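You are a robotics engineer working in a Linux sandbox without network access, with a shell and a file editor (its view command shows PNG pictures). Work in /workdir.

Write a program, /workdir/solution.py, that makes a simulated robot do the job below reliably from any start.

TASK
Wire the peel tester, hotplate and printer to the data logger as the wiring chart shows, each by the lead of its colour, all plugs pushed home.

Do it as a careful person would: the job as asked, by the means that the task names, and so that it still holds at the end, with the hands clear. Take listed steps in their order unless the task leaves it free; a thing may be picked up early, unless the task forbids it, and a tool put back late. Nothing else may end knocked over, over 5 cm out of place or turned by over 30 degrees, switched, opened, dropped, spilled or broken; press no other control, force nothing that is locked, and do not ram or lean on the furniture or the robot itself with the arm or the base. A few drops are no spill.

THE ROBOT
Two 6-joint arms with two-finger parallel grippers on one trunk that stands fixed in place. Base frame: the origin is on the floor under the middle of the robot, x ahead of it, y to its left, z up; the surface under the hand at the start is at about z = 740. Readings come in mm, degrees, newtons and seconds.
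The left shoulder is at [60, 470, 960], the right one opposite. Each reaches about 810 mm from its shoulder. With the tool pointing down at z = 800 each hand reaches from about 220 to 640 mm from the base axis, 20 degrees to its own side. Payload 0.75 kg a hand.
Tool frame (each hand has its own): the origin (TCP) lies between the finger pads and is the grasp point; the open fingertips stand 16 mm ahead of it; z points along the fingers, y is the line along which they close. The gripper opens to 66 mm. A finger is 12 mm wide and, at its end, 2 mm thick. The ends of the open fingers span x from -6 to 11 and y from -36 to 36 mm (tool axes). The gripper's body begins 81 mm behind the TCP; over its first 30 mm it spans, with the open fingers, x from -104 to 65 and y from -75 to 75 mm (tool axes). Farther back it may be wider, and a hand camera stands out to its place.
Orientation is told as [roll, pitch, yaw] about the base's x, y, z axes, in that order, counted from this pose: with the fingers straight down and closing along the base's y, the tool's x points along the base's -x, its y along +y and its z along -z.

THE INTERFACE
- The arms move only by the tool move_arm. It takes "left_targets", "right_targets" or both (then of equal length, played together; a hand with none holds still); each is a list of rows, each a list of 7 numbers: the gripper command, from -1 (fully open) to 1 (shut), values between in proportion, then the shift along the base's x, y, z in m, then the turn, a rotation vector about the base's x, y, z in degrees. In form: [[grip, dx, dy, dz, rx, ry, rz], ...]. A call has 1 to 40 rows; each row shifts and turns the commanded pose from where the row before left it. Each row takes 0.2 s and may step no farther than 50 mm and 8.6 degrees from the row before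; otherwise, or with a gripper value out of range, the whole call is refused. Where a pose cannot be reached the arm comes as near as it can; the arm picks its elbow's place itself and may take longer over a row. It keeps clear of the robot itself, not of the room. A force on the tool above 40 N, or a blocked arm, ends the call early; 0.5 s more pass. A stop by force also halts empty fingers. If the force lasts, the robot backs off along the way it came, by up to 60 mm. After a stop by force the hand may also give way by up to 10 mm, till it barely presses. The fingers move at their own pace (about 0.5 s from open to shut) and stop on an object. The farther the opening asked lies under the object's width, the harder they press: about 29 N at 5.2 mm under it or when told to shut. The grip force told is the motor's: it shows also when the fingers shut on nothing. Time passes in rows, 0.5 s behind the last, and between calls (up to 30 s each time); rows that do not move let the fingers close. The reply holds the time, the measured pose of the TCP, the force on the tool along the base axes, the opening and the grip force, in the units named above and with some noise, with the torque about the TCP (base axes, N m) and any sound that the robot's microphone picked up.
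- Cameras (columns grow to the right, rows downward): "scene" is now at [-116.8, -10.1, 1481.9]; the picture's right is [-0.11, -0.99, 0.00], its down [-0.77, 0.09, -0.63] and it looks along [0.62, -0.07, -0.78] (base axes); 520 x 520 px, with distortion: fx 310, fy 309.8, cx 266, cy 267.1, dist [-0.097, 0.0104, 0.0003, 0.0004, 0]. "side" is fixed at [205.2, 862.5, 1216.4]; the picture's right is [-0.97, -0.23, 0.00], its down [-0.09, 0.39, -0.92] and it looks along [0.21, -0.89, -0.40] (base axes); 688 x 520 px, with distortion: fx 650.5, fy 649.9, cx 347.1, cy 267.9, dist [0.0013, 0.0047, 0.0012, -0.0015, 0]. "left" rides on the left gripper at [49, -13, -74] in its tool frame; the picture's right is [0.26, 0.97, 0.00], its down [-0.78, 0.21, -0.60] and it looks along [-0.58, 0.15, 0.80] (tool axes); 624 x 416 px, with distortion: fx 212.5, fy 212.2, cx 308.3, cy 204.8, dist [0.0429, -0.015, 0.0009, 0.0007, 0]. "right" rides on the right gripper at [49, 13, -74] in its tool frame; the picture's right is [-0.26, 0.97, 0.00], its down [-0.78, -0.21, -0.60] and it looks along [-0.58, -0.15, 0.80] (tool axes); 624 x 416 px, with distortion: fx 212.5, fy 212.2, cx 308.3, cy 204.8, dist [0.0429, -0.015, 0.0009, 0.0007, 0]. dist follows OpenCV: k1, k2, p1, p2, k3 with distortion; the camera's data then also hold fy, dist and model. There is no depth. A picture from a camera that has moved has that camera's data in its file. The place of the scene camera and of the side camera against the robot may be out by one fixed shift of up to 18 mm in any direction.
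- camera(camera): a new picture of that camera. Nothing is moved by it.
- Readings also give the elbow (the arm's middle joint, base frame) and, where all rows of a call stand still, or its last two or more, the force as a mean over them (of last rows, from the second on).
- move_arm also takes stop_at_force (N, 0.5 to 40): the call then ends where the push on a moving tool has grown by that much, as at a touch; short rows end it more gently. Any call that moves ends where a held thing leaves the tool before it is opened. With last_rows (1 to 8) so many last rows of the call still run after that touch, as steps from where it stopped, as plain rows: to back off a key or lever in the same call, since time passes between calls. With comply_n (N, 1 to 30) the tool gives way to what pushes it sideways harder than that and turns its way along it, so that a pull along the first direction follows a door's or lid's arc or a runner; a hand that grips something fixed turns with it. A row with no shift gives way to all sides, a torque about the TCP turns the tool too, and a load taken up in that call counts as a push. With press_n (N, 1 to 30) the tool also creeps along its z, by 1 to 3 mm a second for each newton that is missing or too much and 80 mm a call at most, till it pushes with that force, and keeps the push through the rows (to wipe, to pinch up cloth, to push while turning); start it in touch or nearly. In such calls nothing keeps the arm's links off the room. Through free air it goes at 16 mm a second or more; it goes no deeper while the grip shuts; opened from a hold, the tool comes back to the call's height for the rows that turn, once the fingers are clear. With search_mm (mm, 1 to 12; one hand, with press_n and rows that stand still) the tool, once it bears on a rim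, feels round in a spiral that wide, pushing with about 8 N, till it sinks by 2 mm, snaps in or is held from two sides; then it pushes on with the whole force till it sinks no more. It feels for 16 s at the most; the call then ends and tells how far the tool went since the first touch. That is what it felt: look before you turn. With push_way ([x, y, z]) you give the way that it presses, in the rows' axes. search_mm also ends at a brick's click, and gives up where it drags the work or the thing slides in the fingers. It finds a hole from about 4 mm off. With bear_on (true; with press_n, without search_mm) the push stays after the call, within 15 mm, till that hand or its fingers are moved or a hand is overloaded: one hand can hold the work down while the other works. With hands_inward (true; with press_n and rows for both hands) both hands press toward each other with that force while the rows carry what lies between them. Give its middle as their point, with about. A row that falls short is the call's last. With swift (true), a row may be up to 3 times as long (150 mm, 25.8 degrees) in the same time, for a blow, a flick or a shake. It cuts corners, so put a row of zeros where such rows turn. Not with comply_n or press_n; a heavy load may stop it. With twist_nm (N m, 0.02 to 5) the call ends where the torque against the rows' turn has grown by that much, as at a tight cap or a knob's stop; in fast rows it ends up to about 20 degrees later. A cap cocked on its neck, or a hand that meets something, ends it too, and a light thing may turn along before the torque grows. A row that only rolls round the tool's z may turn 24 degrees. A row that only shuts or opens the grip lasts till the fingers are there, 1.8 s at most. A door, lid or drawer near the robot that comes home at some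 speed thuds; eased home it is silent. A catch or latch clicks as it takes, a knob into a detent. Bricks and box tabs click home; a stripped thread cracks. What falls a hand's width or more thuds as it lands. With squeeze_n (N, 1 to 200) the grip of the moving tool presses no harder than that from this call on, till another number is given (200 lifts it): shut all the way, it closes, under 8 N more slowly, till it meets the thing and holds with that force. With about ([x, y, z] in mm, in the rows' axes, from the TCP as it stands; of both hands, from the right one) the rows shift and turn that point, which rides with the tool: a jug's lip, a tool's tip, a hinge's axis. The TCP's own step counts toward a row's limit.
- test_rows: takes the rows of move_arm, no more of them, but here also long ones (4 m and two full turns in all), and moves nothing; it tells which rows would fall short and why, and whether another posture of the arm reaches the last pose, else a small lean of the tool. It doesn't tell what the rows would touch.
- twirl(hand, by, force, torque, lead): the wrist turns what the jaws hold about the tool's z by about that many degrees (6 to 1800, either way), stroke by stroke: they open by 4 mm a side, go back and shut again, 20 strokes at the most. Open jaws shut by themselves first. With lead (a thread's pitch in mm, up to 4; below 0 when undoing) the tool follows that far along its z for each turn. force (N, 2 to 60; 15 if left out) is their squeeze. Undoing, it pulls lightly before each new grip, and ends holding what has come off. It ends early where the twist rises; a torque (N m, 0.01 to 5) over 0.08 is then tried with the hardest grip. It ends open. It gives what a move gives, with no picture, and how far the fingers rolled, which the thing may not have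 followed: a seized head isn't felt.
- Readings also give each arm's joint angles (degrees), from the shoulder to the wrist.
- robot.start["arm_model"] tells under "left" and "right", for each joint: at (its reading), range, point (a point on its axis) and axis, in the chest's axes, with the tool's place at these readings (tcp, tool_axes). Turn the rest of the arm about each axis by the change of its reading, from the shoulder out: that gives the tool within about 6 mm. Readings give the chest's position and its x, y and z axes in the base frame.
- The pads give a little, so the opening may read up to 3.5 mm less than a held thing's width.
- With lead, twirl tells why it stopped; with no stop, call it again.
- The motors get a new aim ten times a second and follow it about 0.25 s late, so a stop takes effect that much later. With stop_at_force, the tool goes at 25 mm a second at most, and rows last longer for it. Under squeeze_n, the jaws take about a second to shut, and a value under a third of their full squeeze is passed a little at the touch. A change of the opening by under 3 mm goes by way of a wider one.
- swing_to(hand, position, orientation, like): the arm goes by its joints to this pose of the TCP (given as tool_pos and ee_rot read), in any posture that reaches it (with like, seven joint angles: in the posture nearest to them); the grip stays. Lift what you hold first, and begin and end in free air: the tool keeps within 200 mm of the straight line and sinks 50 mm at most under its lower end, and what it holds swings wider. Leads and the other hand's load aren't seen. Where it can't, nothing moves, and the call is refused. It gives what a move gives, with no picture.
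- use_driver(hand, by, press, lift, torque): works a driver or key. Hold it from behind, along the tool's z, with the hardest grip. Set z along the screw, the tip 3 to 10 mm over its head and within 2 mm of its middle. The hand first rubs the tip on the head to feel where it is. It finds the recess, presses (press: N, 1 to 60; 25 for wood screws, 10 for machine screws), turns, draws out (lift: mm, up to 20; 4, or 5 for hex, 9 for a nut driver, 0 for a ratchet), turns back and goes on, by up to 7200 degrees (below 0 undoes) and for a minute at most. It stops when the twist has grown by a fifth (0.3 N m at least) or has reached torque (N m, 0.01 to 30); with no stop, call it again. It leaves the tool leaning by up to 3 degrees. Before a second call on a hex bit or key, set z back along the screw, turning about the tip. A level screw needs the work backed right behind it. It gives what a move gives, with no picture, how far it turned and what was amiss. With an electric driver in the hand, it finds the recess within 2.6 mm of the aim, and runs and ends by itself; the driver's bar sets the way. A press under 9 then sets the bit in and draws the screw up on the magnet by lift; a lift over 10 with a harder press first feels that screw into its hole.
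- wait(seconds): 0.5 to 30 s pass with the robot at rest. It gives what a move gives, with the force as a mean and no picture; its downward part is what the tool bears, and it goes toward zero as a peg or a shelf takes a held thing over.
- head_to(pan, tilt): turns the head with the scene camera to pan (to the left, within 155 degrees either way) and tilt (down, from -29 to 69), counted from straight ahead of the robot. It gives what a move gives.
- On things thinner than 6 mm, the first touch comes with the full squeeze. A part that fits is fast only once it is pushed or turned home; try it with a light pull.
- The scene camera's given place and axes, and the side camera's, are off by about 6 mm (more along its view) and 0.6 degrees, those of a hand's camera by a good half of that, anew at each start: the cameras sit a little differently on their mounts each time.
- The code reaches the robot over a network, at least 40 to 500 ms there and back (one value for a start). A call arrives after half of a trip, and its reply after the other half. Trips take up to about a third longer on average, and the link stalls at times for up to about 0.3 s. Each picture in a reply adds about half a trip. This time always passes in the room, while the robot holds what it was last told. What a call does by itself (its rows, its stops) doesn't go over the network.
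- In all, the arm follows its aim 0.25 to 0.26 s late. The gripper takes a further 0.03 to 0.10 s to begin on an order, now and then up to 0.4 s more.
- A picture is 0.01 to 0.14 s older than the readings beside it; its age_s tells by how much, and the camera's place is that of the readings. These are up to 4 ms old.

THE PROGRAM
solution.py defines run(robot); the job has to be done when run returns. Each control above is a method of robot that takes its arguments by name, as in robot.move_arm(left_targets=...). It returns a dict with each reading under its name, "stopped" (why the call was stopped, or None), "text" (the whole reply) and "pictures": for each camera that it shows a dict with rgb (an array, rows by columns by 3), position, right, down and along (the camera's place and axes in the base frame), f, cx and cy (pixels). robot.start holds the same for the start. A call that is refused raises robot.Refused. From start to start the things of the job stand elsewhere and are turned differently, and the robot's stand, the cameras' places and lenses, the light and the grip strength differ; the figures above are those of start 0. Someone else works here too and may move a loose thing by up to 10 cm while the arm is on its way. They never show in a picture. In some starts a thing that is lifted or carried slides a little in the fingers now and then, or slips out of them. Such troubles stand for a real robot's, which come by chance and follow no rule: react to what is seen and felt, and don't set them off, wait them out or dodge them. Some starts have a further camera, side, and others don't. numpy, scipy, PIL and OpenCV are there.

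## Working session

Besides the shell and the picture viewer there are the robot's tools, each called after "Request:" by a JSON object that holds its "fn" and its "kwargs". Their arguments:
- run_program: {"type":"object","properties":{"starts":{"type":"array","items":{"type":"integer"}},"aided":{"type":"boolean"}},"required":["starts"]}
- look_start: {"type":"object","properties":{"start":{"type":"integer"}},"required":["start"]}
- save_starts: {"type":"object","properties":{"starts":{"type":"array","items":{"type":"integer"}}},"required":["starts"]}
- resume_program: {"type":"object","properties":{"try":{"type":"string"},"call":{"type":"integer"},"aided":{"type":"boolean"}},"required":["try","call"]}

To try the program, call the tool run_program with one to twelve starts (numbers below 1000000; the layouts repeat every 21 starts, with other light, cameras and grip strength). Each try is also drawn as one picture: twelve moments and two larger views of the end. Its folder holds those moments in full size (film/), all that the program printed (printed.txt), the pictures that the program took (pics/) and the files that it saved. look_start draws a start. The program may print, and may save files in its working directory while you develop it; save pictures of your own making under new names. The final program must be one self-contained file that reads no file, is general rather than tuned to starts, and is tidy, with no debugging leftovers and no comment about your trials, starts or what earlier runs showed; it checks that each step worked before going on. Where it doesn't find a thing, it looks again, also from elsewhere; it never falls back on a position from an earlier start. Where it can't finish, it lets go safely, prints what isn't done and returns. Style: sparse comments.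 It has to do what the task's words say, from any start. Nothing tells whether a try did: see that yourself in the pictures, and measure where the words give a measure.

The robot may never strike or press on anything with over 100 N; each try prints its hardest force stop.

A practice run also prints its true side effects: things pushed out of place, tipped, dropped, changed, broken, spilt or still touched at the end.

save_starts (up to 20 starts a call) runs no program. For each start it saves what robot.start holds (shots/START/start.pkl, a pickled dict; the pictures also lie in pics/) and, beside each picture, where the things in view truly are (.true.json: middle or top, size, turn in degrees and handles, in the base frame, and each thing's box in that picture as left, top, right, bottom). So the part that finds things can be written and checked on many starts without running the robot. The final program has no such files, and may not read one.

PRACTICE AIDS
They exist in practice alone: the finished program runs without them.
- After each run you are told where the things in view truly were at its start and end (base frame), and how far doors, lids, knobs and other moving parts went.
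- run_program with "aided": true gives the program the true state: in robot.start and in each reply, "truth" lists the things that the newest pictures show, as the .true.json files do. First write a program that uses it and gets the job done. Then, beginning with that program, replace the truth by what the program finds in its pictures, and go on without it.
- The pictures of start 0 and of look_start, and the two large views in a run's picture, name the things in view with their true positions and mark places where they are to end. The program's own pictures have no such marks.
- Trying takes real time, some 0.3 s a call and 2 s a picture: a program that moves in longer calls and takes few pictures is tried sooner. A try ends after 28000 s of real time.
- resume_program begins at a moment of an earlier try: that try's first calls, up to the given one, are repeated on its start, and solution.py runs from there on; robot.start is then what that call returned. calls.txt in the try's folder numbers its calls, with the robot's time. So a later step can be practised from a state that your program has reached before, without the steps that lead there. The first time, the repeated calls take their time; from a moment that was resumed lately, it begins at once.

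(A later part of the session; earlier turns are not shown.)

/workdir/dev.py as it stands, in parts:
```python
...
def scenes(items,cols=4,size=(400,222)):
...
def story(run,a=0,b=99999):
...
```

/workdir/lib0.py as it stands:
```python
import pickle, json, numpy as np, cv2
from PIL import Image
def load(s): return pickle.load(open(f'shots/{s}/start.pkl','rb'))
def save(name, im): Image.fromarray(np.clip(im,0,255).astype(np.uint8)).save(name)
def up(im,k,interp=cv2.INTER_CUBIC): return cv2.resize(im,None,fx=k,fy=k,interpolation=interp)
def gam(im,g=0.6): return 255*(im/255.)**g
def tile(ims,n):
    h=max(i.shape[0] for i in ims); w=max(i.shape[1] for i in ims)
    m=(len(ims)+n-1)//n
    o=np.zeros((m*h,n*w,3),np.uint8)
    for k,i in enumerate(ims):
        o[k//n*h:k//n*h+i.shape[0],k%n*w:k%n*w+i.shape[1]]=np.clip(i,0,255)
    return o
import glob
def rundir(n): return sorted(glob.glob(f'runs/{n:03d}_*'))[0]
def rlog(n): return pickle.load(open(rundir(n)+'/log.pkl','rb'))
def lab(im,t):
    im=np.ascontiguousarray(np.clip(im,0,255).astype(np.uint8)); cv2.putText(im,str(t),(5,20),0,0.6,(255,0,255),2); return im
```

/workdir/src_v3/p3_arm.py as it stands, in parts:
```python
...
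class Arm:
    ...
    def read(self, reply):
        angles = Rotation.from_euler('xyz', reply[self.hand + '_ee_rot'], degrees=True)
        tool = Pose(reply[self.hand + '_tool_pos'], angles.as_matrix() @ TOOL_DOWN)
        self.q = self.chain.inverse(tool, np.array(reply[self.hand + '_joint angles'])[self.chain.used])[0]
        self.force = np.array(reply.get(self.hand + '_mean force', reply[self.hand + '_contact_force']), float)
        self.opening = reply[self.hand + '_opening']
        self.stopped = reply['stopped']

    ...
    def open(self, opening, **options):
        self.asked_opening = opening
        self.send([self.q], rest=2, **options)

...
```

```bash
cd /workdir && cat src/p4_plug.py; sed -n 1,60p src/p2_panel.py; cat dev.py; cat lg; cat ps1.py
```

```text
# ---------------------------------------------------------------- plugs

# A plug's frame: origin in the middle of its body, x toward its tip. Half sizes of the body and of the tip.
SHAPES = {'jack': ((13.4, 6, 6), (7, 1.75, 1.75)), 'barrel': ((13.8, 6.5, 6.5), (5, 2.75, 2.75)),
          'net': ((13.3, 7.5, 6), (6.5, 6, 4))}
# Span of hues and usual saturation.
COLOURS = {'red': (-22, 10, 0.6), 'orange': (11, 34, 0.68), 'yellow': (35, 75, 0.62), 'green': (105, 175, 0.4),
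           'blue': (-165, -115, 0.62), 'black': None}
CORNERS = np.array(list(itertools.product((1, -1), repeat=3)), float)


@functools.lru_cache
def plug_parts(kind):
    """Point clouds of the rounded body, the strain relief and the tip."""
    body, tip = SHAPES[kind]
    ball = np.array([p for p in itertools.product((0, 0.5, 1), repeat=3) if max(p) == 1])
    ball /= norm(ball, axis=1)[:, None]
    ring = np.array([turn([a, 0, 0])[:, 1] for a in range(0, 360, 20)])
    return ((CORNERS[:, None] * (np.array(body) + 2.6 * (ball - 1))).reshape(-1, 3),
            np.r_[4 * ring - [body[0], 0, 0], 3 * ring - [body[0] + 11, 0, 0]],
            CORNERS * tip + [body[0] + tip[0], 0, 0])


def table_grid(row, step, height=0.):
    """Points over the table in front of the row of instruments."""
    x, y = np.meshgrid(np.arange(-330, 20, step), np.arange(-620, 620, step), indexing='ij')
    return row @ np.stack([x, y, np.full(x.shape, TABLE + height - row.p[2])], -1)


def balanced(view, row):
    """The picture in units of the table's grey."""
    uv = view.project(table_grid(row, 6)[7:-5])
    seen = view.at(uv)[view.at(uv, view.free) > 0.99]
    if len(seen) < 100:
        seen = view.rgb[view.free > 0]
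    return view.rgb / (np.median(seen, axis=0) + 1).astype(np.float32)


def tint(rgb, colour):
    """How surely each pixel shows the colour, from 0 to about 1, and a measure of it that mixes linearly."""
    light = rgb.max(-1)
    r, g, b = np.moveaxis(rgb, -1, 0)
    x, y = r - (g + b) / 2, 0.866 * (g - b)
    saturation = np.hypot(x, y) / (0.85 * light + 0.2)
    if colour == 'black':
        return np.clip(-np.log(0.85 * light + 0.1) - 2 * np.maximum(saturation - 0.12, 0), 0, 2), -light
    hue, (low, high, usual) = np.degrees(np.arctan2(y, x)), COLOURS[colour]
    way = turn([0, 0, (low + high) / 2])[:, 0].tolist()
    return np.clip(np.minimum(hue - low, high - hue) / 5 + 0.5, 0, 1) * saturation / usual, way[0] * x + way[1] * y


@functools.lru_cache
def plug_kernel(yaw):
    """Weights on a 2 mm grid that answer to a plug's body, bare beside and ahead, with its lead behind."""
    grid = np.stack(np.meshgrid(*[2. * np.arange(-20, 21)] * 2, indexing='ij'), -1) @ turn([0, 0, yaw])[:2, :2]
    kernel = np.zeros((41, 41))
    for weight, x, y, half_x, half_y in ((1, 0, 0, 11, 5.5), (-0.7, 0, 15, 13, 3), (-0.3, 21, 0, 3, 6),
                                         (0.3, -25, 0, 8, 2.5), (-0.3, -25, 12, 8, 3)):
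        patch = np.clip((half_x - abs(grid[..., 0] - x)) / 2 + 0.5, 0, 1) * np.clip(
            (half_y - abs(abs(grid[..., 1]) - y)) / 2 + 0.5, 0, 1)
        kernel += weight * patch / patch.sum()
    return kernel.astype(np.float32)


def spot_plugs(view, row, count):
    """Scores and frames of what looks most like plugs on the table."""
    grid = table_grid(row, 2, 7)
    uv = view.project(grid)
    free = (view.at(uv, view.free) > 0.99) & (norm(grid - view.pose.p, axis=2) < view.range)
    image = cv2.morphologyEx(np.minimum(view.at(uv, view.signal), 1.2), cv2.MORPH_TOPHAT, np.ones((1, 125), np.uint8))
    yaws = range(0, 360, 15)
    scores = np.array([cv2.filter2D(image, -1, plug_kernel(yaw), borderType=cv2.BORDER_REPLICATE) for yaw in yaws])
    best = scores.max(0) * cv2.erode(free.astype(np.uint8), np.ones((7, 7), np.uint8))
    best[-14:] = 0
    found = []
    for _ in range(count):
        _, top, _, (j, i) = cv2.minMaxLoc(best)
        if top < 0.2:
            break
        yaw = yaws[scores[:, i, j].argmax()]
        cv2.ellipse(best, (j, i), (5, 17), -yaw, 0, 360, 0, -1)
        found.append((top, level(grid[i, j], heading(row.R[:, 0]) + yaw)))
    return found


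def outline(view, frame, kind):
    """Points of the plug that lie on its outline in this view, their pixels and the outward normals."""
    to_camera = view.pose.inv() @ frame
    parts = plug_parts(kind)
    flat = [view.pixels(to_camera @ part).astype(np.float32) for part in parts]
    rims = [cv2.convexHull(uv, returnPoints=False).ravel() for uv in flat]
    tip_in_front = to_camera.inv().p[0] > SHAPES[kind][0][0]
    spacing = cv2.arcLength(flat[0][rims[0]], True) / 90 + 1e-3
    found = []
    for k, others in ((0, (1, 2) if tip_in_front else (1,)), (1, (0,))):
        loop = np.r_[rims[k], rims[k][0]]
        run = np.r_[0, np.cumsum(norm(np.diff(flat[k][loop], axis=0), axis=1))]
        spots = np.linspace(0, run[-1], int(np.clip(run[-1] / spacing, 8, 90)), endpoint=False)
        points = np.array([np.interp(spots, run, axis) for axis in parts[k][loop].T]).T
        uv = view.pixels(to_camera @ points)
        along = np.roll(uv, -1, 0) - np.roll(uv, 1, 0)
        normals = along[:, ::-1] * [1, -1] / (norm(along, axis=1)[:, None] + 1e-9)
        keep = np.ones(len(uv), bool) if k == 0 else points[:, 0] > parts[1][:, 0].min() + 1
        for other in others:
            keep &= [cv2.pointPolygonTest(flat[other][rims[other]], tuple(p), True) < -1.5 for p in uv]
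        found.append((points[keep], uv[keep], normals[keep]))
    return [np.concatenate(x) for x in zip(*found)]


def lead_side(view, frame, shifts=0.):
    """How much more of the colour shows behind the plug than ahead of it."""
    line = np.outer(np.arange(21, 30, 2), [1, 0, 0])
    behind, ahead = (view.at(view.project(frame @ (k * line)) + shifts, view.signal) for k in (-1, 1))
    return (np.minimum(behind, 0.8) - np.minimum(ahead, 0.8)).mean(-1)


def match_plug(view, frames, kind, reach):
    """Slides each frame's outline over the picture. Gives the frame, moved in its plane, that fits best."""
    best = (-np.inf, frames[0])
    shifts = np.stack(np.meshgrid(*[np.arange(-reach, reach + 1, 1.5)] * 2), -1).reshape(-1, 1, 2)
    for frame in frames:
        _, uv, normals = outline(view, frame, kind)
        if len(uv) < 20:
            continue
        uv, normals = uv[::2] + shifts, normals[::2]
        fall = view.at(uv - 1.8 * normals, view.signal) - view.at(uv + 1.8 * normals, view.signal)
        score = (np.clip(fall, -0.3, 0.6) * (view.at(uv, view.free) > 0.99)).mean(1)
        score += 0.15 * lead_side(view, frame, shifts)
        if score.max() > best[0]:
            slopes = (view.slopes(view.pose.inv() @ frame.p) @ view.pose.R.T @ frame.R)[:, :2]
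            best = (score.max(), frame @ Pose([*np.linalg.lstsq(slopes, shifts[score.argmax(), 0], rcond=0.1)[0], 0]))
    return best[1]


def edges(view, frame, kind, reach):
    """Looks for the plug's edge across its outline. Gives points, normals, edge pixels and the share found."""
    points, uv, normals = outline(view, frame, kind)
    if len(points) < 20:
        return points[:0], normals[:0], uv[:0], 0.
    steps = np.arange(-reach - 2.5, reach + 2.6, 0.5)
    profile = view.at(uv[:, None] + steps[:, None] * normals[:, None], view.signal)
    fall = (profile[:, :-2] - profile[:, 2:])[:, 3:-3]
    contrast = profile[:, :-8] - profile[:, 8:]
    offsets = steps[4:-4]
    merit = fall * np.clip(contrast / (profile[:, :-8] + 0.05) / 0.6, 0, 1) * (1 - 0.5 * (offsets / reach) ** 2)
    peaks = fall[:, 1:-1] >= np.maximum(fall[:, :-2], fall[:, 2:])
    rows, best = np.arange(len(uv)), 1 + (merit[:, 1:-1] * peaks).argmax(1)
    before, peak, after = (fall[rows, best + k] for k in (-1, 0, 1))
    offset = offsets[best] + 0.25 * np.clip((after - before) / np.maximum(2 * peak - before - after, 1e-3), -1, 1)
    good = (contrast[rows, best] > 0.18) & peaks[rows, best - 1]
    for _ in range(2):
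        mix = view.at(uv[:, None] + (offset[:, None] + np.linspace(-2, 2, 9))[..., None] * normals[:, None], view.linear)
        inside, outside = mix[:, 0], mix[:, -1]
        offset += np.clip(4.5 * (mix.mean(1) - (inside + outside) / 2) / np.maximum(inside - outside, 0.03), -0.7, 0.7)
    pixels = uv + offset[:, None] * normals
    good &= view.at(pixels, view.free) > 0.99
    return points[good], normals[good], pixels[good], np.mean(good & (np.abs(offset) < 1.2))


class Plug:
    """Where a plug is thought to be: its frame, the covariance of a nudge of it, and how much outline fitted."""

    def __init__(self, kind, frame, cover, share=0.):
        self.kind, self.frame, self.share = kind, frame, share
        self.cover = np.diag(np.square(cover, dtype=float)) if np.ndim(cover) == 1 else cover

    def loosened(self, spread):
        return Plug(self.kind, self.frame, self.cover + np.diag(np.square(spread)), self.share)

    def seen_from(self, pose):
        return Plug(self.kind, pose.inv() @ self.frame, self.cover, self.share)

    def drawn_to(self, frame, spread):
        """Takes in that the plug lies at frame, within spread."""
        gain = self.cover @ np.linalg.inv(self.cover + np.diag(np.square(spread)))
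        return Plug(self.kind, self.frame.nudged(gain @ self.frame.nudge_to(frame)), self.cover - gain @ self.cover,
                    self.share)

    def fitted(self, view, reaches=(5, 3, 2), start=None):
        """Takes in the outline in this view, which may be blurred outward all round."""
        frame, prior = start or self.frame, np.eye(7) / 0.6 ** 2
        prior[:6, :6] = np.linalg.inv(self.cover)
        for reach in reaches:
            points, normals, pixels, _ = edges(view, frame, self.kind, reach)
            if len(points) < 12:
                return Plug(self.kind, self.frame, self.cover)
            blur = 0.
            for scale in (reach, reach / 2, reach / 3):
                to_camera = view.pose.inv() @ frame
                c = to_camera @ points
                miss = ((pixels - view.pixels(c)) * normals).sum(1) - blur
                J = np.c_[(normals[:, None] @ view.slopes(c) @ to_camera.R @ motion_slopes(points))[:, 0], np.ones(len(c))]
                JW = J.T / (1 + (miss / scale) ** 2 / 2) ** 2
                step = np.linalg.solve(JW @ J + prior, JW @ miss + prior @ np.r_[frame.nudge_to(self.frame), -blur])
                frame, blur = frame.nudged(step[:6]), blur + step[6]
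        return Plug(self.kind, frame, np.linalg.inv(JW @ J + prior)[:6, :6], edges(view, frame, self.kind, 2)[3])


def lying(frame, kind):
    return level([*frame.p[:2], TABLE + SHAPES[kind][0][2]], heading(frame.R[:, 0]))


def loose_plugs(view, row, kind):
    """What may be plugs on the table in a near view, best first."""
    plugs = []
    for _, guess in spot_plugs(view, row, 5):
        guess = lying(guess, kind)
        guesses = [guess.nudged([0, 0, 0, 0, 0, a + b]) for a in (0, 180) for b in (-24, -12, 0, 12, 24)]
        guess = match_plug(view, guesses, kind, 15)
        plug = Plug(kind, guess, [10, 10, 2.5, 8, 6, 15]).fitted(view)
        if lead_side(view, plug.frame) > 0.15 and filling(view, plug) > 0.5:
            plugs.append(plug)
    plugs.sort(key=lambda plug: -plug.share)
    return [plug for i, plug in enumerate(plugs) if all(norm(plug.frame.p - other.frame.p) > 11 for other in plugs[:i])]


def lattice(*axes):
    return np.stack(np.meshgrid(*axes, indexing='ij'), -1).reshape(-1, 3).astype(float)


def filling(view, plug):
    """The share of the plug's body that shows its colour."""
    uv = view.project(plug.frame @ lattice(range(-11, 12, 2), (-3.5, 0, 3.5), (-3, 0, 3)))
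    return np.mean(view.at(uv, view.signal) > 0.4)


def trace_lead(view, plug):
    """Level frames along the lead behind the plug, each pointing toward the plug."""
    frame = lying(plug.frame @ Pose([-20, 0, 0]), 'jack')
    ahead, frames = lattice(range(-20, -3, 2), (0, -6, 6), (-3,)), [frame]
    for _ in range(18):
        options = [frame.nudged([0, 0, 0, 0, 0, a]) for a in range(-20, 21, 4)]
        uv = view.project(np.array([option @ ahead for option in options]))
        signal = (np.minimum(view.at(uv, view.signal), 1) * view.at(uv, view.free)).reshape(len(options), -1, 3)
        scores = signal.mean(1) @ [1, -0.5, -0.5]
        if scores.max() < 0.15:
            break
        frame = options[scores.argmax()] @ Pose([-8, 0, 0])
        frames.append(frame)
    return frames

# ---------------------------------------------------------------- front panels

# Stroke font, 28 units high: advance width and polylines of each letter.
FONT = {
    'A': (29.6, '4.5,2.5 13,25 16.5,25 25,2.5|8,9.5 22,9.5'),
    'B': (29.6, '6,2.5 6,25.5 19,25.5 23.5,23 23,18 19,14.5 6,14.5|19,15 24.5,11 25,5 19,2 6,2.5'),
    'C': (29.6, '25,22.5 20.5,25.5 13,26 7,23 4.5,14 7,5.5 13.5,2 20.5,2.5 25,6'),
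    'D': (29.6, '5.5,2.5 5.5,25.5 16,25.5 22.5,22.5 25.5,14 22.5,5.5 16.5,2.5 5.5,2.5'),
    'E': (27.3, '22.5,26 5.5,25.5 5.5,2.5 23,2|5.5,14 21,14'),
    'G': (31.9, '25.5,22.5 21,25.5 14,26.5 7,23 4,14 7,5 14,2 21,2 26.5,5.5 27,11.5 20,12.5'),
    'H': (29.6, '6,2.5 6,25.5|24,2.5 24,25.5|6,14.5 24,14.5'),
    'I': (11.4, '5.5,2 5.5,26'),
    'L': (25.0, '6,25.5 5.5,2.5 21,2'),
    'M': (34.1, '5.5,3 6,25.5 8,25.5 17,3.5 26.5,25 28,25.5 28.5,3'),
    'N': (29.6, '5.5,2.5 5.5,25.5 7.5,25 21.5,3 24,2.5 24.5,25.5'),
    'O': (31.9, '14,26 7,23 4,14 7.5,4.5 16,1.5 24.5,4.5 28,14 25,23 18,26 14,26'),
    'P': (27.3, '6,2.5 5.5,25.5 18,25.5 22.5,22.5 23,16 18.5,12.5 5.5,12'),
    'R': (29.6, '5.5,2.5 5.5,25 18.5,25.5 24,22.5 24,17 19.5,12.5 5.5,13|17,12.5 24,2.5'),
    'S': (27.3, '22.5,24 18,26 9,25.5 5,21.5 7,17 21.5,12.5 24,7 18.5,2 9.5,2.5 5,5'),
    'T': (25.0, '3.5,25.5 21.5,25.5|12.5,25.5 12.5,2.5'),
    'U': (29.6, '5,25.5 5.5,8 8,3.5 15,2 21.5,4 24,8.5 24,25.5'),
    'V': (27.3, '4,25.5 13,2.5 14.5,2.5 23.5,25.5'),
    '1': (22.8, '5.5,23 11,25 12.5,25.5 12.5,2.5|5.5,2.5 18.5,2.5'),
    '2': (22.8, '4.5,23 9,26 15,25.5 18,21.5 16.5,16.5 6.5,7.5 4,3 18,2.5'),
    '3': (22.8, '4.5,23.5 8.5,26 15,25.5 18,21.5 15,15 10.5,14.5|15,14 19,7.5 15.5,2.5 8.5,2 4,5'),
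    ' ': (11.4, ''),
}
KERNING = {'AT': -3, 'TA': -3, 'AV': -3, 'A ': -2.3, 'L ': -0.7, ' T': -0.7}

# A panel's frame: origin in its middle at socket height, x into it, z up; u = -y runs to the right.
# Plate width, foot of the red stripe, height of the labels, the name's place and size, and
# for each socket its label, place, kind and letter size.
LOGGER = 'DATA LOGGER'
PANELS = {
    'PEEL TESTER': (248, 25.2, 17.15, (-22.3, 7.65),
                    [('LOAD', -40, 'jack', 8.0), ('TRAVEL', 20, 'jack', 5.75), ('MOTOR', 80, 'barrel', 6.1)]),
    LOGGER: (258, 30, 21.25, (-21.65, 7.45),
             [('CH 1', -105, 'jack', 9.53), ('CH 2', -63, 'jack', 9.53), ('CH 3', -21, 'jack', 9.53),
              ('OUT 1', 21, 'barrel', 7.73), ('OUT 2', 63, 'barrel', 7.73), ('NET', 105, 'net', 9.76)]),
    'HOTPLATE': (128, 25.2, 17.15, (-22.3, 7.65), [('PROBE', -32, 'jack', 6.34), ('HEATER', 32, 'barrel', 5.58)]),
    'PRINTER': (88, 25.2, 17.15, (-22.3, 7.8), [('DATA', 0, 'net', 8.58)]),
}
SOCKETS = {label: (name, u, kind) for name, panel in PANELS.items() for label, u, kind, _ in panel[4]}
SOCKET_HEIGHT = 35.
FINE = 8


def write(image, text, x, y, size, shade):
    starts = np.cumsum([0] + [FONT[c][0] + KERNING.get(text[i:i + 2], 0) for i, c in enumerate(text)])
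    k = size / 28
    for c, start in zip(text, starts - starts[-1] / 2):
        for stroke in filter(None, FONT[c][1].split('|')):
            p = np.array([point.split(',') for point in stroke.split()], float)
            line = np.c_[x + k * (p[:, 0] + start), y - k * (p[:, 1] - 14)]
            cv2.polylines(image, [np.rint(16 * line).astype(np.int32)], False, shade,
                          max(1, round(5.5 * k - 1)), cv2.LINE_AA, 4)


def plane_grid(half_u, half_v, step, u0=0., v0=0.):
import glob,os
os.environ['OMP_NUM_THREADS']='1'; os.environ['OPENBLAS_NUM_THREADS']='1'
from lib0 import *
for _f in sorted(glob.glob('src/p*.py'))+['src/dev_rec.py']: exec(compile(open(_f).read(),_f,'exec'))
class Run:
    def __init__(s,name):
        s.dir=sorted(glob.glob(f'runs/{name}*'))[0]; s.calls=pickle.load(open(s.dir+'/calls.pkl','rb'))
        s.cks=sorted(int(f.split('_')[-1][:-4]) for f in glob.glob(s.dir+'/ck_*.pkl')); s.first=min(s.calls)
    def pic(s,n):
        (c,p),=s.calls[n][2]['pictures'].items()
        fs=sorted((f for f in glob.glob(s.dir+'/pics/*.png') if '/000_' not in f),key=lambda f:int(os.path.basename(f).split('_')[0])); ps=s.pics(); f=fs[ps.index(n)+len(fs)-len(ps)]; assert c in f
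        return dict(p,rgb=np.array(Image.open(f))[...,:3])
    def pics(s,cam=None): return [n for n,c in s.calls.items() if c[0]=='camera' and (cam is None or c[1]['camera'] in cam)]
    def ck(s,n=None): return _loads(f'{s.dir}/ck_{s.cks[-1] if n is None else n}.pkl',s)
    def camera(s,camera): return {'pictures':{camera:s.pic(s.at)}}
    def view(s,n,rig):
        h=s.calls[n][1]['camera']
        if h not in HANDS: return View(s.pic(n))
        a=rig.arms[h]; m=[k for k in s.calls if k<n and h+'_tool_pos' in s.calls[k][2]]
        if m: a.read(s.calls[max(m)][2])
        s.at=n; a.robot=s; return a.look()
def moves(run,a,b):
    r=Run(run)
    for k in range(a,b+1):
        c=r.calls[k]
        if c[0]!='move_arm': print(k,c[0],c[1]); continue
        h=[h for h in HANDS if h+'_targets' in c[1]][0]; rows=np.array(c[1][h+'_targets']); e=c[2]
        print(k,h[0],len(rows),'g%.2f'%rows[0,0],(rows.sum(0)[1:4]*1000).round(),'->',np.round(e[h+'_tool_pos']),np.round(e[h+'_ee_rot']),'F',np.round(e[h+'_contact_force']),'q',np.round(e[h+'_joint angles'])[[0,1,3,4,5,6]],e[h+'_opening'],e.get('heard') or '',str(e['stopped'] or '')[10:90])
def show(run,ns,cols=3,size=(480,320)):
    r=Run(run); ims=[]
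    for n in ns:
        im=r.pic(n)['rgb']
        if r.calls[n][1]['camera']=='scene':
            v=View(r.pic(n)); c=np.rint(v.project(np.array([420.,0,750]))).astype(int); im=im[max(0,c[1]-110):c[1]+110,max(0,c[0]-165):c[0]+165]
        ims.append(lab(cv2.resize(im,size,interpolation=cv2.INTER_CUBIC if im.shape[1]<size[0] else cv2.INTER_AREA),n))
    save('v/a.png',tile(ims,cols))
def span(run,a,b,**k): show(run,[n for n in Run(run).pics() if a<=n<=b],**k)
def scenes(items,cols=4,size=(400,222)):
    ims=[]
    for run,ns in items:
        r=Run(run); S=r.pics(('scene',))
        for n in ns:
            n=min(S,key=lambda k:abs(k-n)); p=r.pic(n); im=p['rgb']; c=np.rint(View(p).project(np.array([370.,0,750]))).astype(int)
            im=cv2.getRectSubPix(im,(324,180),(float(c[0]),float(c[1]-12))); g=110/np.median(im[80:130]); im=np.clip(im*g,0,255).astype(np.uint8)
            ims.append(lab(cv2.resize(im,size,interpolation=cv2.INTER_CUBIC),'%s %d'%(run[-4:],n)))
    save('v/a.png',tile(ims,cols))
def story(run,a=0,b=99999):
    import re
    out=[];cur=None
    for l in open(Run(run).dir+'/log.txt'):
        m=re.match(r'\[(\d+)\] +(\S+) ?(.*)',l)
        if not m or not a<=int(m[1])<=b: continue
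        n,k,t=m.groups(); w=t.split()
        if k=='checkpoint' and w and w[0] not in('insert',): out.append('| %s %s'%(n,w[0][:3]))
        elif k=='way': out.append(w[0][0]+('' if w[1]!='None' else '>'))
        elif k=='pinch': out.append('pinch%s/%s'%(w[0],w[2][:-1]))
        elif k=='put': out.append('put')
        elif k=='push':
            ok='True' in w[:5]
            if ok: i=w.index('True'); out.append('IN:'+''.join(w[1:i-1])+('' if w[i-1]=='0' else '(%s)'%w[i-1]))
        elif k=='TROUBLE': out.append('T:'+'_'.join(x for x in w if x not in('the','is','in','of'))[:26])
        elif k in('missing','tip','defer','haul'): out.append(k+' '+t[:40])
    print(' '.join(out))
def pushes(pat):
    import re
    out=[]
    for f in sorted(glob.glob('runs/%s*/log.txt'%pat)):
        for l in open(f):
            m=re.search(r'push (\w+) ([A-Z]+(?: \d)?) (\d) (True|False) \[(.*?)\] \[(.*?)\] (\S+) (\S+)',l)
            if m: out.append((m[1],m[2],int(m[3]),m[4]=='True',np.array(m[5].split(),float),np.array(m[6].split(),float),float(m[7]),float(m[8]),f[5:17]))
    return out
#!/bin/bash
# usage: lg run [grep -v pattern]
d=$(ls -d runs/$1* | tail -1); grep -v "sight\|survey\|discover${2:+\\|$2}" $d/log.txt | sed 's/array(//g; s/np.float64(//g; s/\])/]/g; s/  */ /g' | cut -c1-230
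exec(open('/workdir/dev.py').read())
P=pushes(sys.argv[1])
for k in ('jack','barrel','net'):
    Q=[p for p in P if SOCKETS[p[1]][2]==k]; pc=lambda a:np.percentile(a,[10,50,90]).round(1) if len(a) else None
    for ok in (True,False):
        R=[p for p in Q if p[3]==ok and p[2]==0]
        print(k,ok,len(R),'start y',pc([p[4][1]*SIDE[p[0]] for p in R]),'z',pc([p[4][2] for p in R]),'end x',pc([p[5][0] for p in R]),'y',pc([p[5][1]*SIDE[p[0]] for p in R]),'z',pc([p[5][2] for p in R]))
print(np.bincount([p[2] for p in P if p[3]]),np.bincount([p[2] for p in P]))
```

```bash
cd /workdir && ls runs | tail -12; cat > /tmp/a.py <<'E'
exec(open('/workdir/dev.py').read())
import glob
for d in sorted(glob.glob('runs/019*')):
    print(d[5:]); story(d[5:],0,1100)
E
python3 /tmp/a.py
```

```text
018_start3
018_start4
018_start7
019_start108
019_start110
019_start111
019_start113
019_start114
019_start115
019_start116
019_start117
020_start111
019_start108
| 46 bla l T:no_black_plug_lies_there_n | 55 bla l IN:MOTOR | 95 bla l> T:no_black_plug_lies_there_n | 105 bla l IN:OUT1 | 144 ora r IN:OUT2 | 175 ora r IN:HEATER | 206 red l T:something_way_fingers | 218 red l IN:CH2(1) | 259 red l IN:LOAD | 288 gre r IN:NET | 322 gre r IN:DATA | 353 blu r> pinch5/2.0 put | 375 blu r> put T:right_arm_did_not_get_ther put | 397 blu l pinch0/6.4 put T:right_arm_was_stopped:_sto | 417 blu l pinch0/5.7 put | 436 blu l pinch0/5.8 put | 455 blu l IN:CH1(2) | 507 blu l pinch1/2.1 put | 525 blu l IN:TRAVEL(1) | 565 yel l T:CH_3_out_reach put | 587 yel l IN:CH3 | 621 yel N> T:yellow_lead_out_reach | 683 yel | 745 res T:OUT_1_OUT_1_out_reach missing ['MOTOR', 'PROBE'] | 892 bla l T:no_black_plug_lies_there_n | 902 bla l T:no_black_plug_lies_there_n | 912 bla l> T:no_black_plug_lies_there_n | 926 bla l T:no_black_plug_lies_there_n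 | 946 bla l pinch3/1.9 put T:left_arm_was_stopped:_stop | 975 bla l pinch1/3.1 put | 998 bla l T:no_black_plug_lies_there_n | 1062 bla N> T:black_lead_out_reach | 1093 bla
019_start110
| 50 bla l IN:OUT1 | 78 bla l IN:MOTOR | 111 ora r IN:OUT2 | 141 ora r T:something_way_fingers | 153 ora r IN:HEATER | 183 blu r> put | 200 blu r> put | 216 blu l T:CH_1_out_reach put | 237 blu l IN:CH1 | 271 blu l IN:TRAVEL | 304 gre r IN:NET(2) | 354 gre r IN:DATA | 385 red l IN:CH2 | 416 red l IN:LOAD | 447 yel l IN:CH3 | 481 yel l> put | 557 yel r pinch1/2.6 put | 575 yel r IN:PROBE | 607 res missing []
019_start111
| 46 ora r IN:OUT2 | 79 ora r IN:HEATER | 108 bla l IN:MOTOR | 141 bla l IN:OUT1 | 181 gre r IN:NET | 214 gre r IN:DATA | 245 yel l IN:CH3 | 276 yel l> put | 292 yel r IN:PROBE | 324 blu r> pinch4/2.5 put | 344 blu l T:CH_1_out_reach put | 366 blu r> T:something_way_fingers | 380 blu r> T:something_way_fingers | 390 blu l IN:CH1 | 425 blu r> T:something_way_fingers | 437 blu r> T:something_way_fingers | 448 blu r> T:something_way_fingers | 460 blu r> T:something_way_fingers | 472 red l IN:CH2 | 504 red l T:something_way_fingers | 514 red l T:something_way_fingers | 524 red l T:something_way_fingers | 536 red l pinch6/0.0 T:fingers_missed_red_lead | 550 red l pinch4/0.0 T:fingers_missed_red_lead | 564 red l pinch7/0.1 T:fingers_missed_red_lead | 579 red l pinch8/0.1 T:fingers_missed_red_lead | 593 red l pinch10/0.0 T:fingers_missed_red_lead | 607 res T:OUT_1_OUT_1_out_reach missing ['LOAD', 'TRAVEL'] | 739 blu r> T:something_way_fingers | 757 blu r> T:something_way_fingers | 779 blu r> T:something_way_fingers | 797 blu r> T:something_way_fingers | 815 blu r> T:something_way_fingers | 837 blu r> T:something_way_fingers | 855 blu r> T:something_way_fingers | 879 blu r> T:something_way_fingers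 | 901 blu r> T:something_way_fingers | 919 red l pinch10/0.0 T:fingers_missed_red_lead | 933 red l pinch14/0.0 T:fingers_missed_red_lead | 947 red l pinch16/0.0 T:fingers_missed_red_lead | 962 red l pinch17/0.2 T:fingers_missed_red_lead | 977 red l pinch18/0.0 T:fingers_missed_red_lead | 991 red l pinch17/0.2 T:fingers_missed_red_lead | 1005 red l pinch16/0.0 T:fingers_missed_red_lead | 1019 red l pinch17/0.0 T:fingers_missed_red_lead | 1033 red l pinch18/0.0 T:fingers_missed_red_lead | 1047 res
019_start113
| 44 ora r IN:HEATER | 73 ora r IN:OUT2 | 107 bla l IN:MOTOR | 142 bla l IN:OUT1 | 175 gre r IN:DATA | 205 gre r IN:NET(5) | 291 red l IN:CH2 | 324 red l IN:LOAD | 356 blu l pinch1/2.4 put | 376 blu r> put | 392 blu l IN:CH1 | 428 blu l IN:TRAVEL | 459 yel l IN:CH3 | 495 yel l> put | 511 yel r T:something_way_fingers | 523 yel r T:something_way_fingers | 534 yel r pinch2/2.6 put | 550 yel r pinch2/2.5 put | 569 yel r T:fingers_are_15.2_mm_apart, | 580 yel r pinch2/2.0 put | 598 yel r IN:PROBE | 634 res missing ['NET'] | 779 gre r IN:NET | 815 res T:OUT_2_OUT_2_out_reach missing []
019_start114
| 46 ora r IN:OUT2 | 77 ora r pinch5/2.5 put | 96 ora r T:fingers_are_16.3_mm_apart, | 107 ora r T:fingers_are_16.4_mm_apart, | 118 ora r pinch2/2.6 put | 134 ora r IN:HEATER | 164 bla l IN:MOTOR | 199 bla l pinch1/2.6 put | 217 bla r IN:OUT1 | 254 gre r IN:NET | 285 gre r put | 301 gre r> put | 319 gre r put | 334 gre r put | 349 gre r put | 364 gre r put | 379 gre r put | 394 gre r put | 409 red l IN:CH2(2) | 462 red l pinch7/0.0 T:fingers_missed_red_lead | 480 red l pinch6/1.2 T:fingers_missed_red_lead | 496 red l pinch6/0.8 T:fingers_missed_red_lead | 510 red l pinch6/1.4 T:fingers_missed_red_lead | 524 red l pinch6/0.0 T:fingers_missed_red_lead | 538 red l pinch7/0.4 T:fingers_missed_red_lead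 | 552 red l pinch8/0.0 T:fingers_missed_red_lead | 566 red l pinch4/1.9 put | 591 yel l IN:CH3(2) | 642 yel l> T:something_way_fingers | 652 yel l> put | 669 yel r IN:PROBE | 703 blu r> put | 718 blu l T:fingers_are_15.2_mm_apart, | 732 blu l T:fingers_are_15.8_mm_apart, | 747 blu l pinch1/3.0 put | 763 blu l T:blue_plug_did_not_go_into_ put | 824 blu l T:something_way_fingers | 835 blu l pinch2/1.1 T:fingers_missed_blue_lead | 851 blu l T:something_way_fingers | 862 blu l pinch1/5.0 put | 878 res missing ['LOAD', 'TRAVEL', 'CH 1', 'DATA'] | 1003 gre r put | 1018 gre r put | 1033 gre r put | 1048 gre r put | 1063 gre r put | 1078 gre r put | 1094 gre r
019_start115
| 46 bla l IN:MOTOR | 79 bla N> pinch1/3.6 put | 98 bla r> put | 120 bla l T:something_way_fingers | 134 bla l T:something_way_fingers | 150 bla l pinch1/2.3 put | 171 bla l IN:OUT1 | 212 ora r IN:HEATER | 245 ora r IN:OUT2 | 275 red l pinch2/2.2 put | 293 red l IN:CH2 | 326 red l IN:LOAD | 357 gre r IN:DATA | 387 gre r IN:NET | 418 yel l IN:CH3 | 449 yel l> put | 465 yel r> put | 480 yel r pinch4/2.2 put | 498 yel r IN:PROBE | 528 blu r> put | 543 blu r> put | 558 blu l IN:CH1 | 588 blu l IN:TRAVEL(2) | 638 res T:OUT_1_OUT_1_out_reach missing []
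019_start116
| 49 ora r IN:OUT2 | 79 ora r IN:HEATER | 109 bla l IN:MOTOR | 140 bla l> put | 155 bla r T:black_plug_did_not_go_into put | 277 bla r IN:OUT1 | 320 gre r IN:NET | 350 gre r IN:DATA | 380 red l IN:CH2 | 413 red l IN:LOAD | 446 yel l IN:CH3 | 477 yel l> T:something_way_fingers | 497 yel l> T:something_way_fingers | 517 yel l> pinch0/0.0 T:fingers_missed_yellow_lead | 541 yel l> T:something_way_fingers | 564 yel l> T:something_way_fingers | 587 yel l> T:something_way_fingers | 610 yel l> T:something_way_fingers | 632 yel l> T:something_way_fingers | 654 blu r> pinch0/5.4 put | 677 blu l IN:CH1(2) | 729 blu r> put | 744 blu l IN:TRAVEL(2) | 795 res missing ['PROBE'] | 942 yel | 1004 res
019_start117
| 46 bla l IN:MOTOR | 78 bla l> put | 103 bla r IN:OUT1 | 142 ora r IN:OUT2(2) | 193 ora r IN:HEATER | 223 yel l T:yellow_plug_did_not_go_int put | 284 yel r T:something_way_fingers | 296 yel r IN:PROBE(2) | 345 yel l IN:CH3 | 379 red l IN:CH2 | 411 red l IN:LOAD | 443 gre r IN:DATA(6) | 532 gre r IN:NET(2) | 581 blu r> put | 596 blu r> put | 612 blu l IN:CH1 | 645 blu l T:fingers_are_15.6_mm_apart, | 660 blu l T:fingers_are_15.2_mm_apart, | 675 blu l pinch2/2.6 put | 692 blu l IN:TRAVEL(2) | 743 res T:DATA_right_arm_was_stopped missing []
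```

View /workdir/start0/pics/000_scene.png

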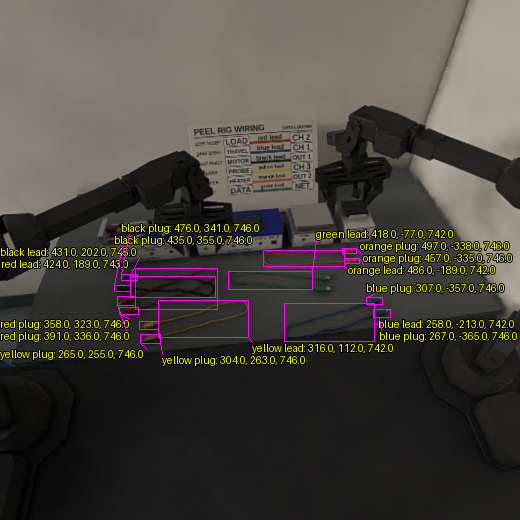

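```bash
cd /workdir && cat > /tmp/a.py <<'E'
exec(open('/workdir/dev.py').read())
scenes([('019_start108',[46,353,455,683]),('019_start111',[46,324,425,536]),('019_start114',[46,285,462,703]),('019_start116',[46,446,477,654])],4,(480,266))
E
python3 /tmp/a.py
```

```text
(no output)
```

View /workdir/v/a.png

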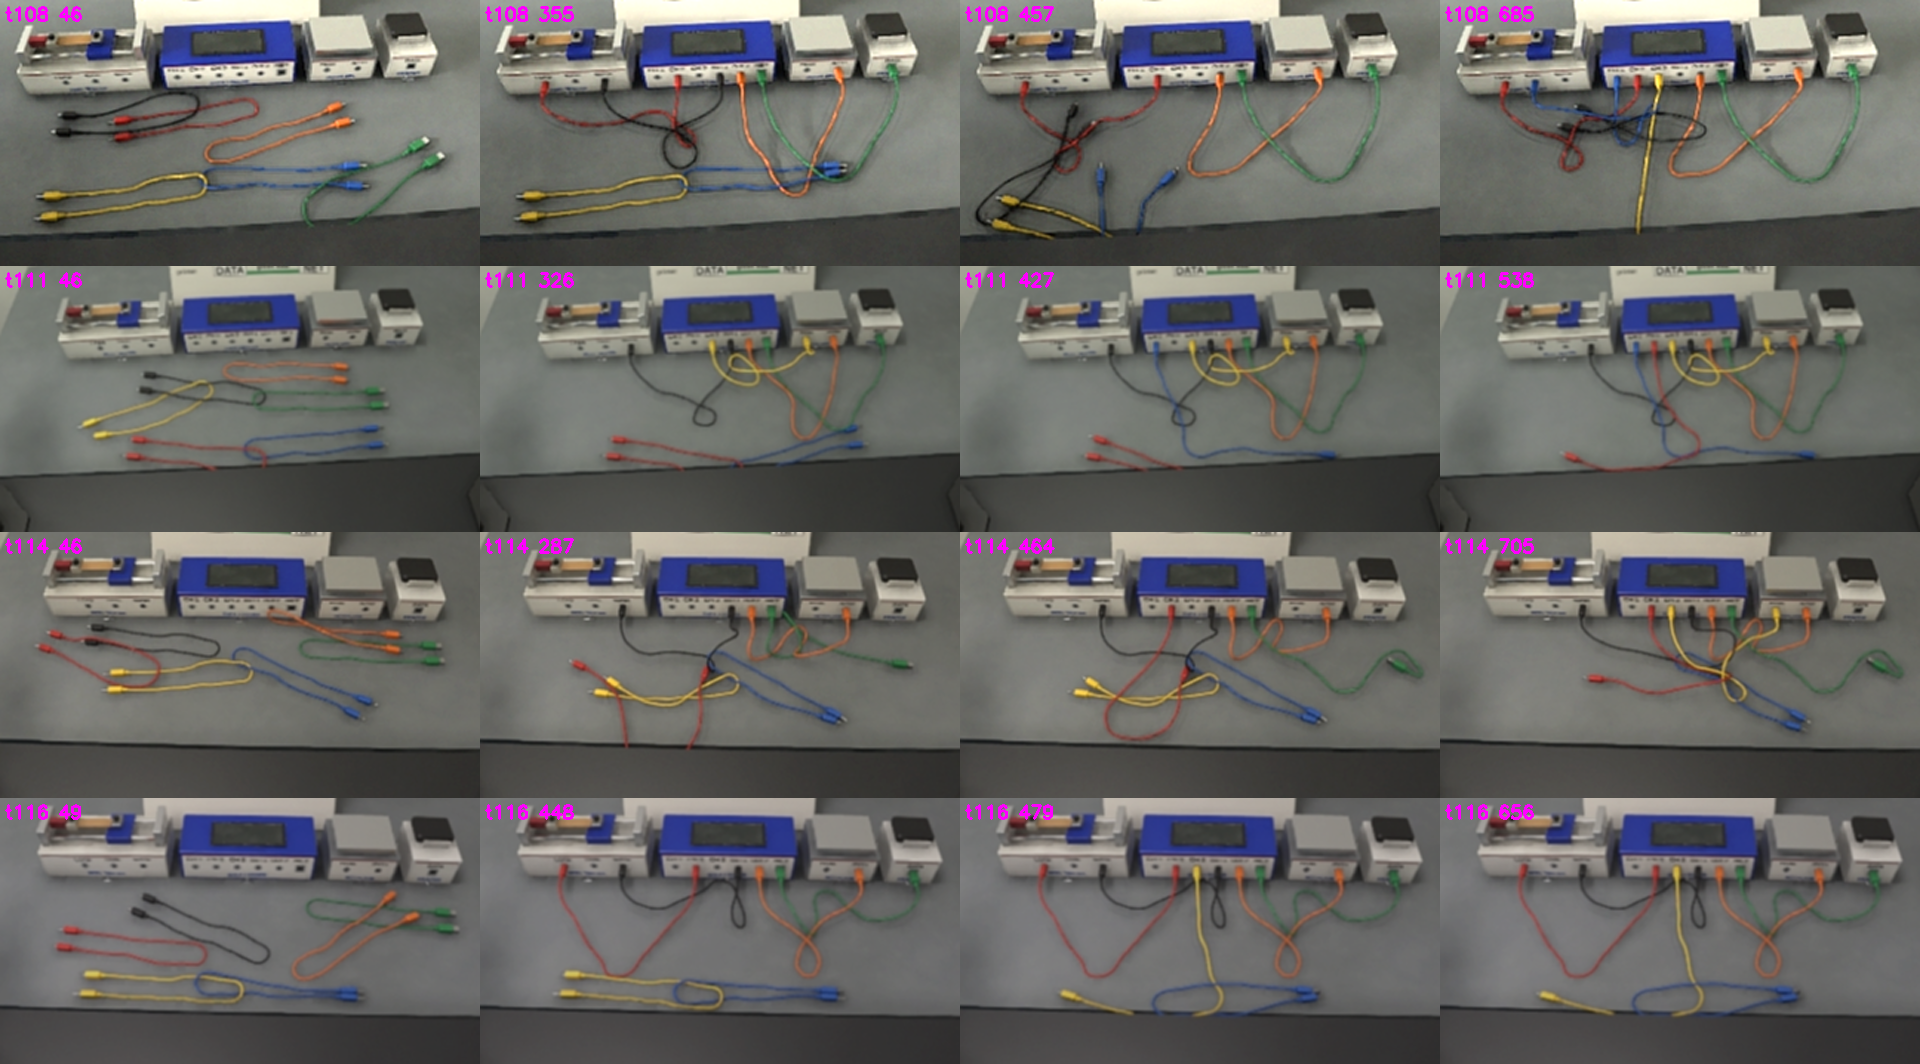

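```bash
cd /workdir && python3 - <<'E'
import json,glob,numpy as np
t=json.load(open('shots/0/pics/000_scene.true.json')) if glob.glob('shots/0/pics/000_scene.true.json') else None
print(glob.glob('shots/0/*'),glob.glob('shots/0/pics/*'))
print(str(t)[:1500])
E
```

```text
['shots/0/start.pkl', 'shots/0/pics'] ['shots/0/pics/000_scene.png', 'shots/0/pics/000_left.json', 'shots/0/pics/000_left.png', 'shots/0/pics/000_side.true.json', 'shots/0/pics/000_scene.json', 'shots/0/pics/000_scene.true.json', 'shots/0/pics/000_right.true.json', 'shots/0/pics/000_right.png', 'shots/0/pics/000_left.true.json', 'shots/0/pics/000_side.json', 'shots/0/pics/000_right.json', 'shots/0/pics/000_side.png']
{'time_s': 0.0, 'things': [{'name': 'red lead', 'centre': [424.0, 189.0, 743.0], 'corners': [[362.0, 300.0, 746.0], [447.0, 81.0, 742.0], [480.0, 92.0, 742.0], [401.0, 314.0, 747.0]], 'top_z': 747.0, 'box': [135, 268, 217, 309]}, {'name': 'red plug', 'centre': [358.0, 323.0, 746.0], 'size': [12.0, 12.0, 52.0], 'yaw': 11.0, 'tilt': 90, 'foot_top_z': [740.0, 752.0], 'box': [119, 307, 138, 314]}, {'name': 'red plug', 'centre': [391.0, 336.0, 746.0], 'size': [12.0, 12.0, 52.0], 'yaw': 24.0, 'tilt': 88, 'foot_top_z': [740.0, 753.0], 'box': [117, 296, 135, 305]}, {'name': 'blue lead', 'centre': [258.0, -213.0, 742.0], 'corners': [[220.0, -106.0, 742.0], [263.0, -341.0, 746.0], [302.0, -334.0, 746.0], [248.0, -97.0, 742.0]], 'top_z': 746.0, 'box': [284, 303, 374, 341]}, {'name': 'blue plug', 'centre': [267.0, -365.0, 746.0], 'size': [12.0, 12.0, 52.0], 'yaw': -169.0, 'tilt': 90, 'foot_top_z': [740.0, 752.0], 'box': [373, 309, 390, 317]}, {'name': 'blue plug', 'centre': [307.0, -357.0, 746.0], 'size': [12.0, 12.0, 52.0], 'yaw': -169.0, 'tilt': 90, 'foot_top_z': [740.0, 752.0], 'box': [366, 297, 382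, 304]}, {'name': 'black lead', 'centre': [431.0, 202.0, 745.0], 'corners': [[385.0, 98.0, 744.0], [417.0, 90.0, 745.0], [474.0, 319.0, 746.0], [432.0, 333.0, 746.0]], 'top_z': 747.0, 'box': [130, 276, 215, 297]}, {'name': 'black plug', 'centre': [435.0, 355.0, 746.0], 'size': [13.0, 13.0, 48.0], 'yaw': -6.0, 'tilt': 90, 'foot_top_z': [740.0, 753.0], 'box': [114, 285, 130, 291]}, {'name': '
```

```bash
cd /workdir && python3 - <<'E'
import json,glob,numpy as np
for s in range(21):
    T=[]
    for c in('scene','side','left','right'):
        f=f'shots/{s}/pics/000_{c}.true.json'
        if glob.glob(f):
            for t in json.load(open(f))['things']:
                if not any(u['name']==t['name'] and u.get('centre')==t.get('centre') for u in T): T.append(t)
    lg=[t for t in T if 'logger' in t['name']]
    L=lg[0]['centre'] if lg else None
    if s==0: print(sorted({t['name'] for t in T}), lg[:1])
    out=[]
    for col in('black','red','yellow','orange','green','blue'):
        P=sorted([t['centre'][:2] for t in T if t['name']==col+' plug'])
        out.append(col[:3]+' '+' '.join('%3d,%4d'%tuple(p) for p in P))
    print(s,L and L[:2],' | '.join(out))
E
```

```text
['black lead', 'black plug', 'blue lead', 'blue plug', 'green lead', 'orange lead', 'orange plug', 'red lead', 'red plug', 'yellow lead', 'yellow plug'] []
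0 None bla 435, 355 476, 341 | red 358, 323 391, 336 | yel 265, 255 304, 263 | ora 457,-335 497,-338 | gre  | blu 267,-365 307,-357
1 None bla 457, 306 492, 285 | red 444, 401 484, 404 | yel 339, 355 378, 359 | ora 460,-354 499,-363 | gre  | blu 273,-289 313,-287
2 None bla 452, 206 488, 223 | red 446, 347 483, 333 | yel 316, 286 353, 287 | ora 423,-272 460,-288 | gre  | blu 357,-463 393,-480
3 None bla 434, 324 474, 319 | red 416, 209 455, 215 | yel 258, 315 297, 319 | ora 422,-214 460,-205 | gre  | blu 286,-212 326,-214
4 None bla 435, 407 475, 408 | red 368, 281 408, 275 | yel 311, 439 347, 422 | ora 463,-269 492,-250 | gre  | blu 294,-222 332,-208
5 None bla 408, 336 446, 297 | red 325, 390 365, 386 | yel 235, 431 275, 428 | ora 376,-155 416,-156 | gre  | blu 363,-383 396,-361
6 None bla 426, 219 469, 213 | red 258, 232 298, 225 | yel 312, 306 345, 335 | ora 430,-219 469,-228 | gre  | blu 258,-267 298,-265
7 None bla 432, 315 471, 308 | red 390, 449 426, 467 | yel 286, 475 325, 465 | ora 454,-248 493,-258 | gre  | blu 304,-125 344,-119
8 None bla 438, 269 478, 271 | red 384, 370 405, 338 | yel 260, 367 289, 365 | ora 458,-244 496,-230 | gre  | blu 277,-162 315,-181
9 None bla 459, 314 499, 309 | red 441, 413 479, 399 | yel 340, 244 380, 246 | ora 451,-313 491,-319 | gre  | blu 298,-212 327,-239
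10 None bla 449, 246 489, 249 | red 424, 409 458, 429 | yel 341, 424 381, 427 | ora 459,-278 497,-267 | gre  | blu 284,-332 324,-327
11 None bla 438, 212 474, 195 | red 353, 342 393, 338 | yel 254, 276 294, 276 | ora 438,-321 490,-286 | gre  | blu 259,-181 273,-182
12 None bla 469, 376 508, 381 | red 361, 265 396, 285 | yel 370, 431 404, 410 | ora 439,-369 479,-367 | gre  | blu 296,-235 332,-252
13 None bla 461, 303 501, 307 | red 352, 267 395, 263 | yel 377, 374 413, 356 | ora 460,-358 494,-379 | gre  | blu 267,-349 309,-345
14 None bla 444, 234 483, 240 | red 425, 311 465, 313 | yel 297, 297 337, 298 | ora 435,-316 473,-303 | gre  | blu 397,-505 436,-497
15 None bla 451, 294 488, 299 | red 387, 421 427, 425 | yel 266, 361 305, 370 | ora 437,-133 475,-144 | gre  | blu 274,-211 313,-205
16 None bla 455, 393 495, 393 | red 354, 253 393, 245 | yel 365, 429 399, 407 | ora 441,-292 478,-277 | gre  | blu 277,-226 308,-259
17 None bla 388, 236 426, 221 | red 388, 362 425, 347 | yel 206, 225 246, 229 | ora 364,-254 404,-257 | gre  | blu 298,-424 338,-423
18 None bla 437, 363 476, 370 | red 347, 200 386, 208 | yel 267, 337 304, 350 | ora 449,-377 489,-369 | gre  | blu 283,-225 325,-224
19 None bla 468, 375 508, 380 | red 372, 330 406, 352 | yel 285, 254 325, 257 | ora 459,-319 497,-331 | gre  | blu 277,-345 316,-338
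20 None bla 439, 360 475, 343 | red 455, 461 494, 471 | yel 255, 399 295, 397 | ora 457,-183 496,-190 | gre  | blu 274,-146 311,-163
```

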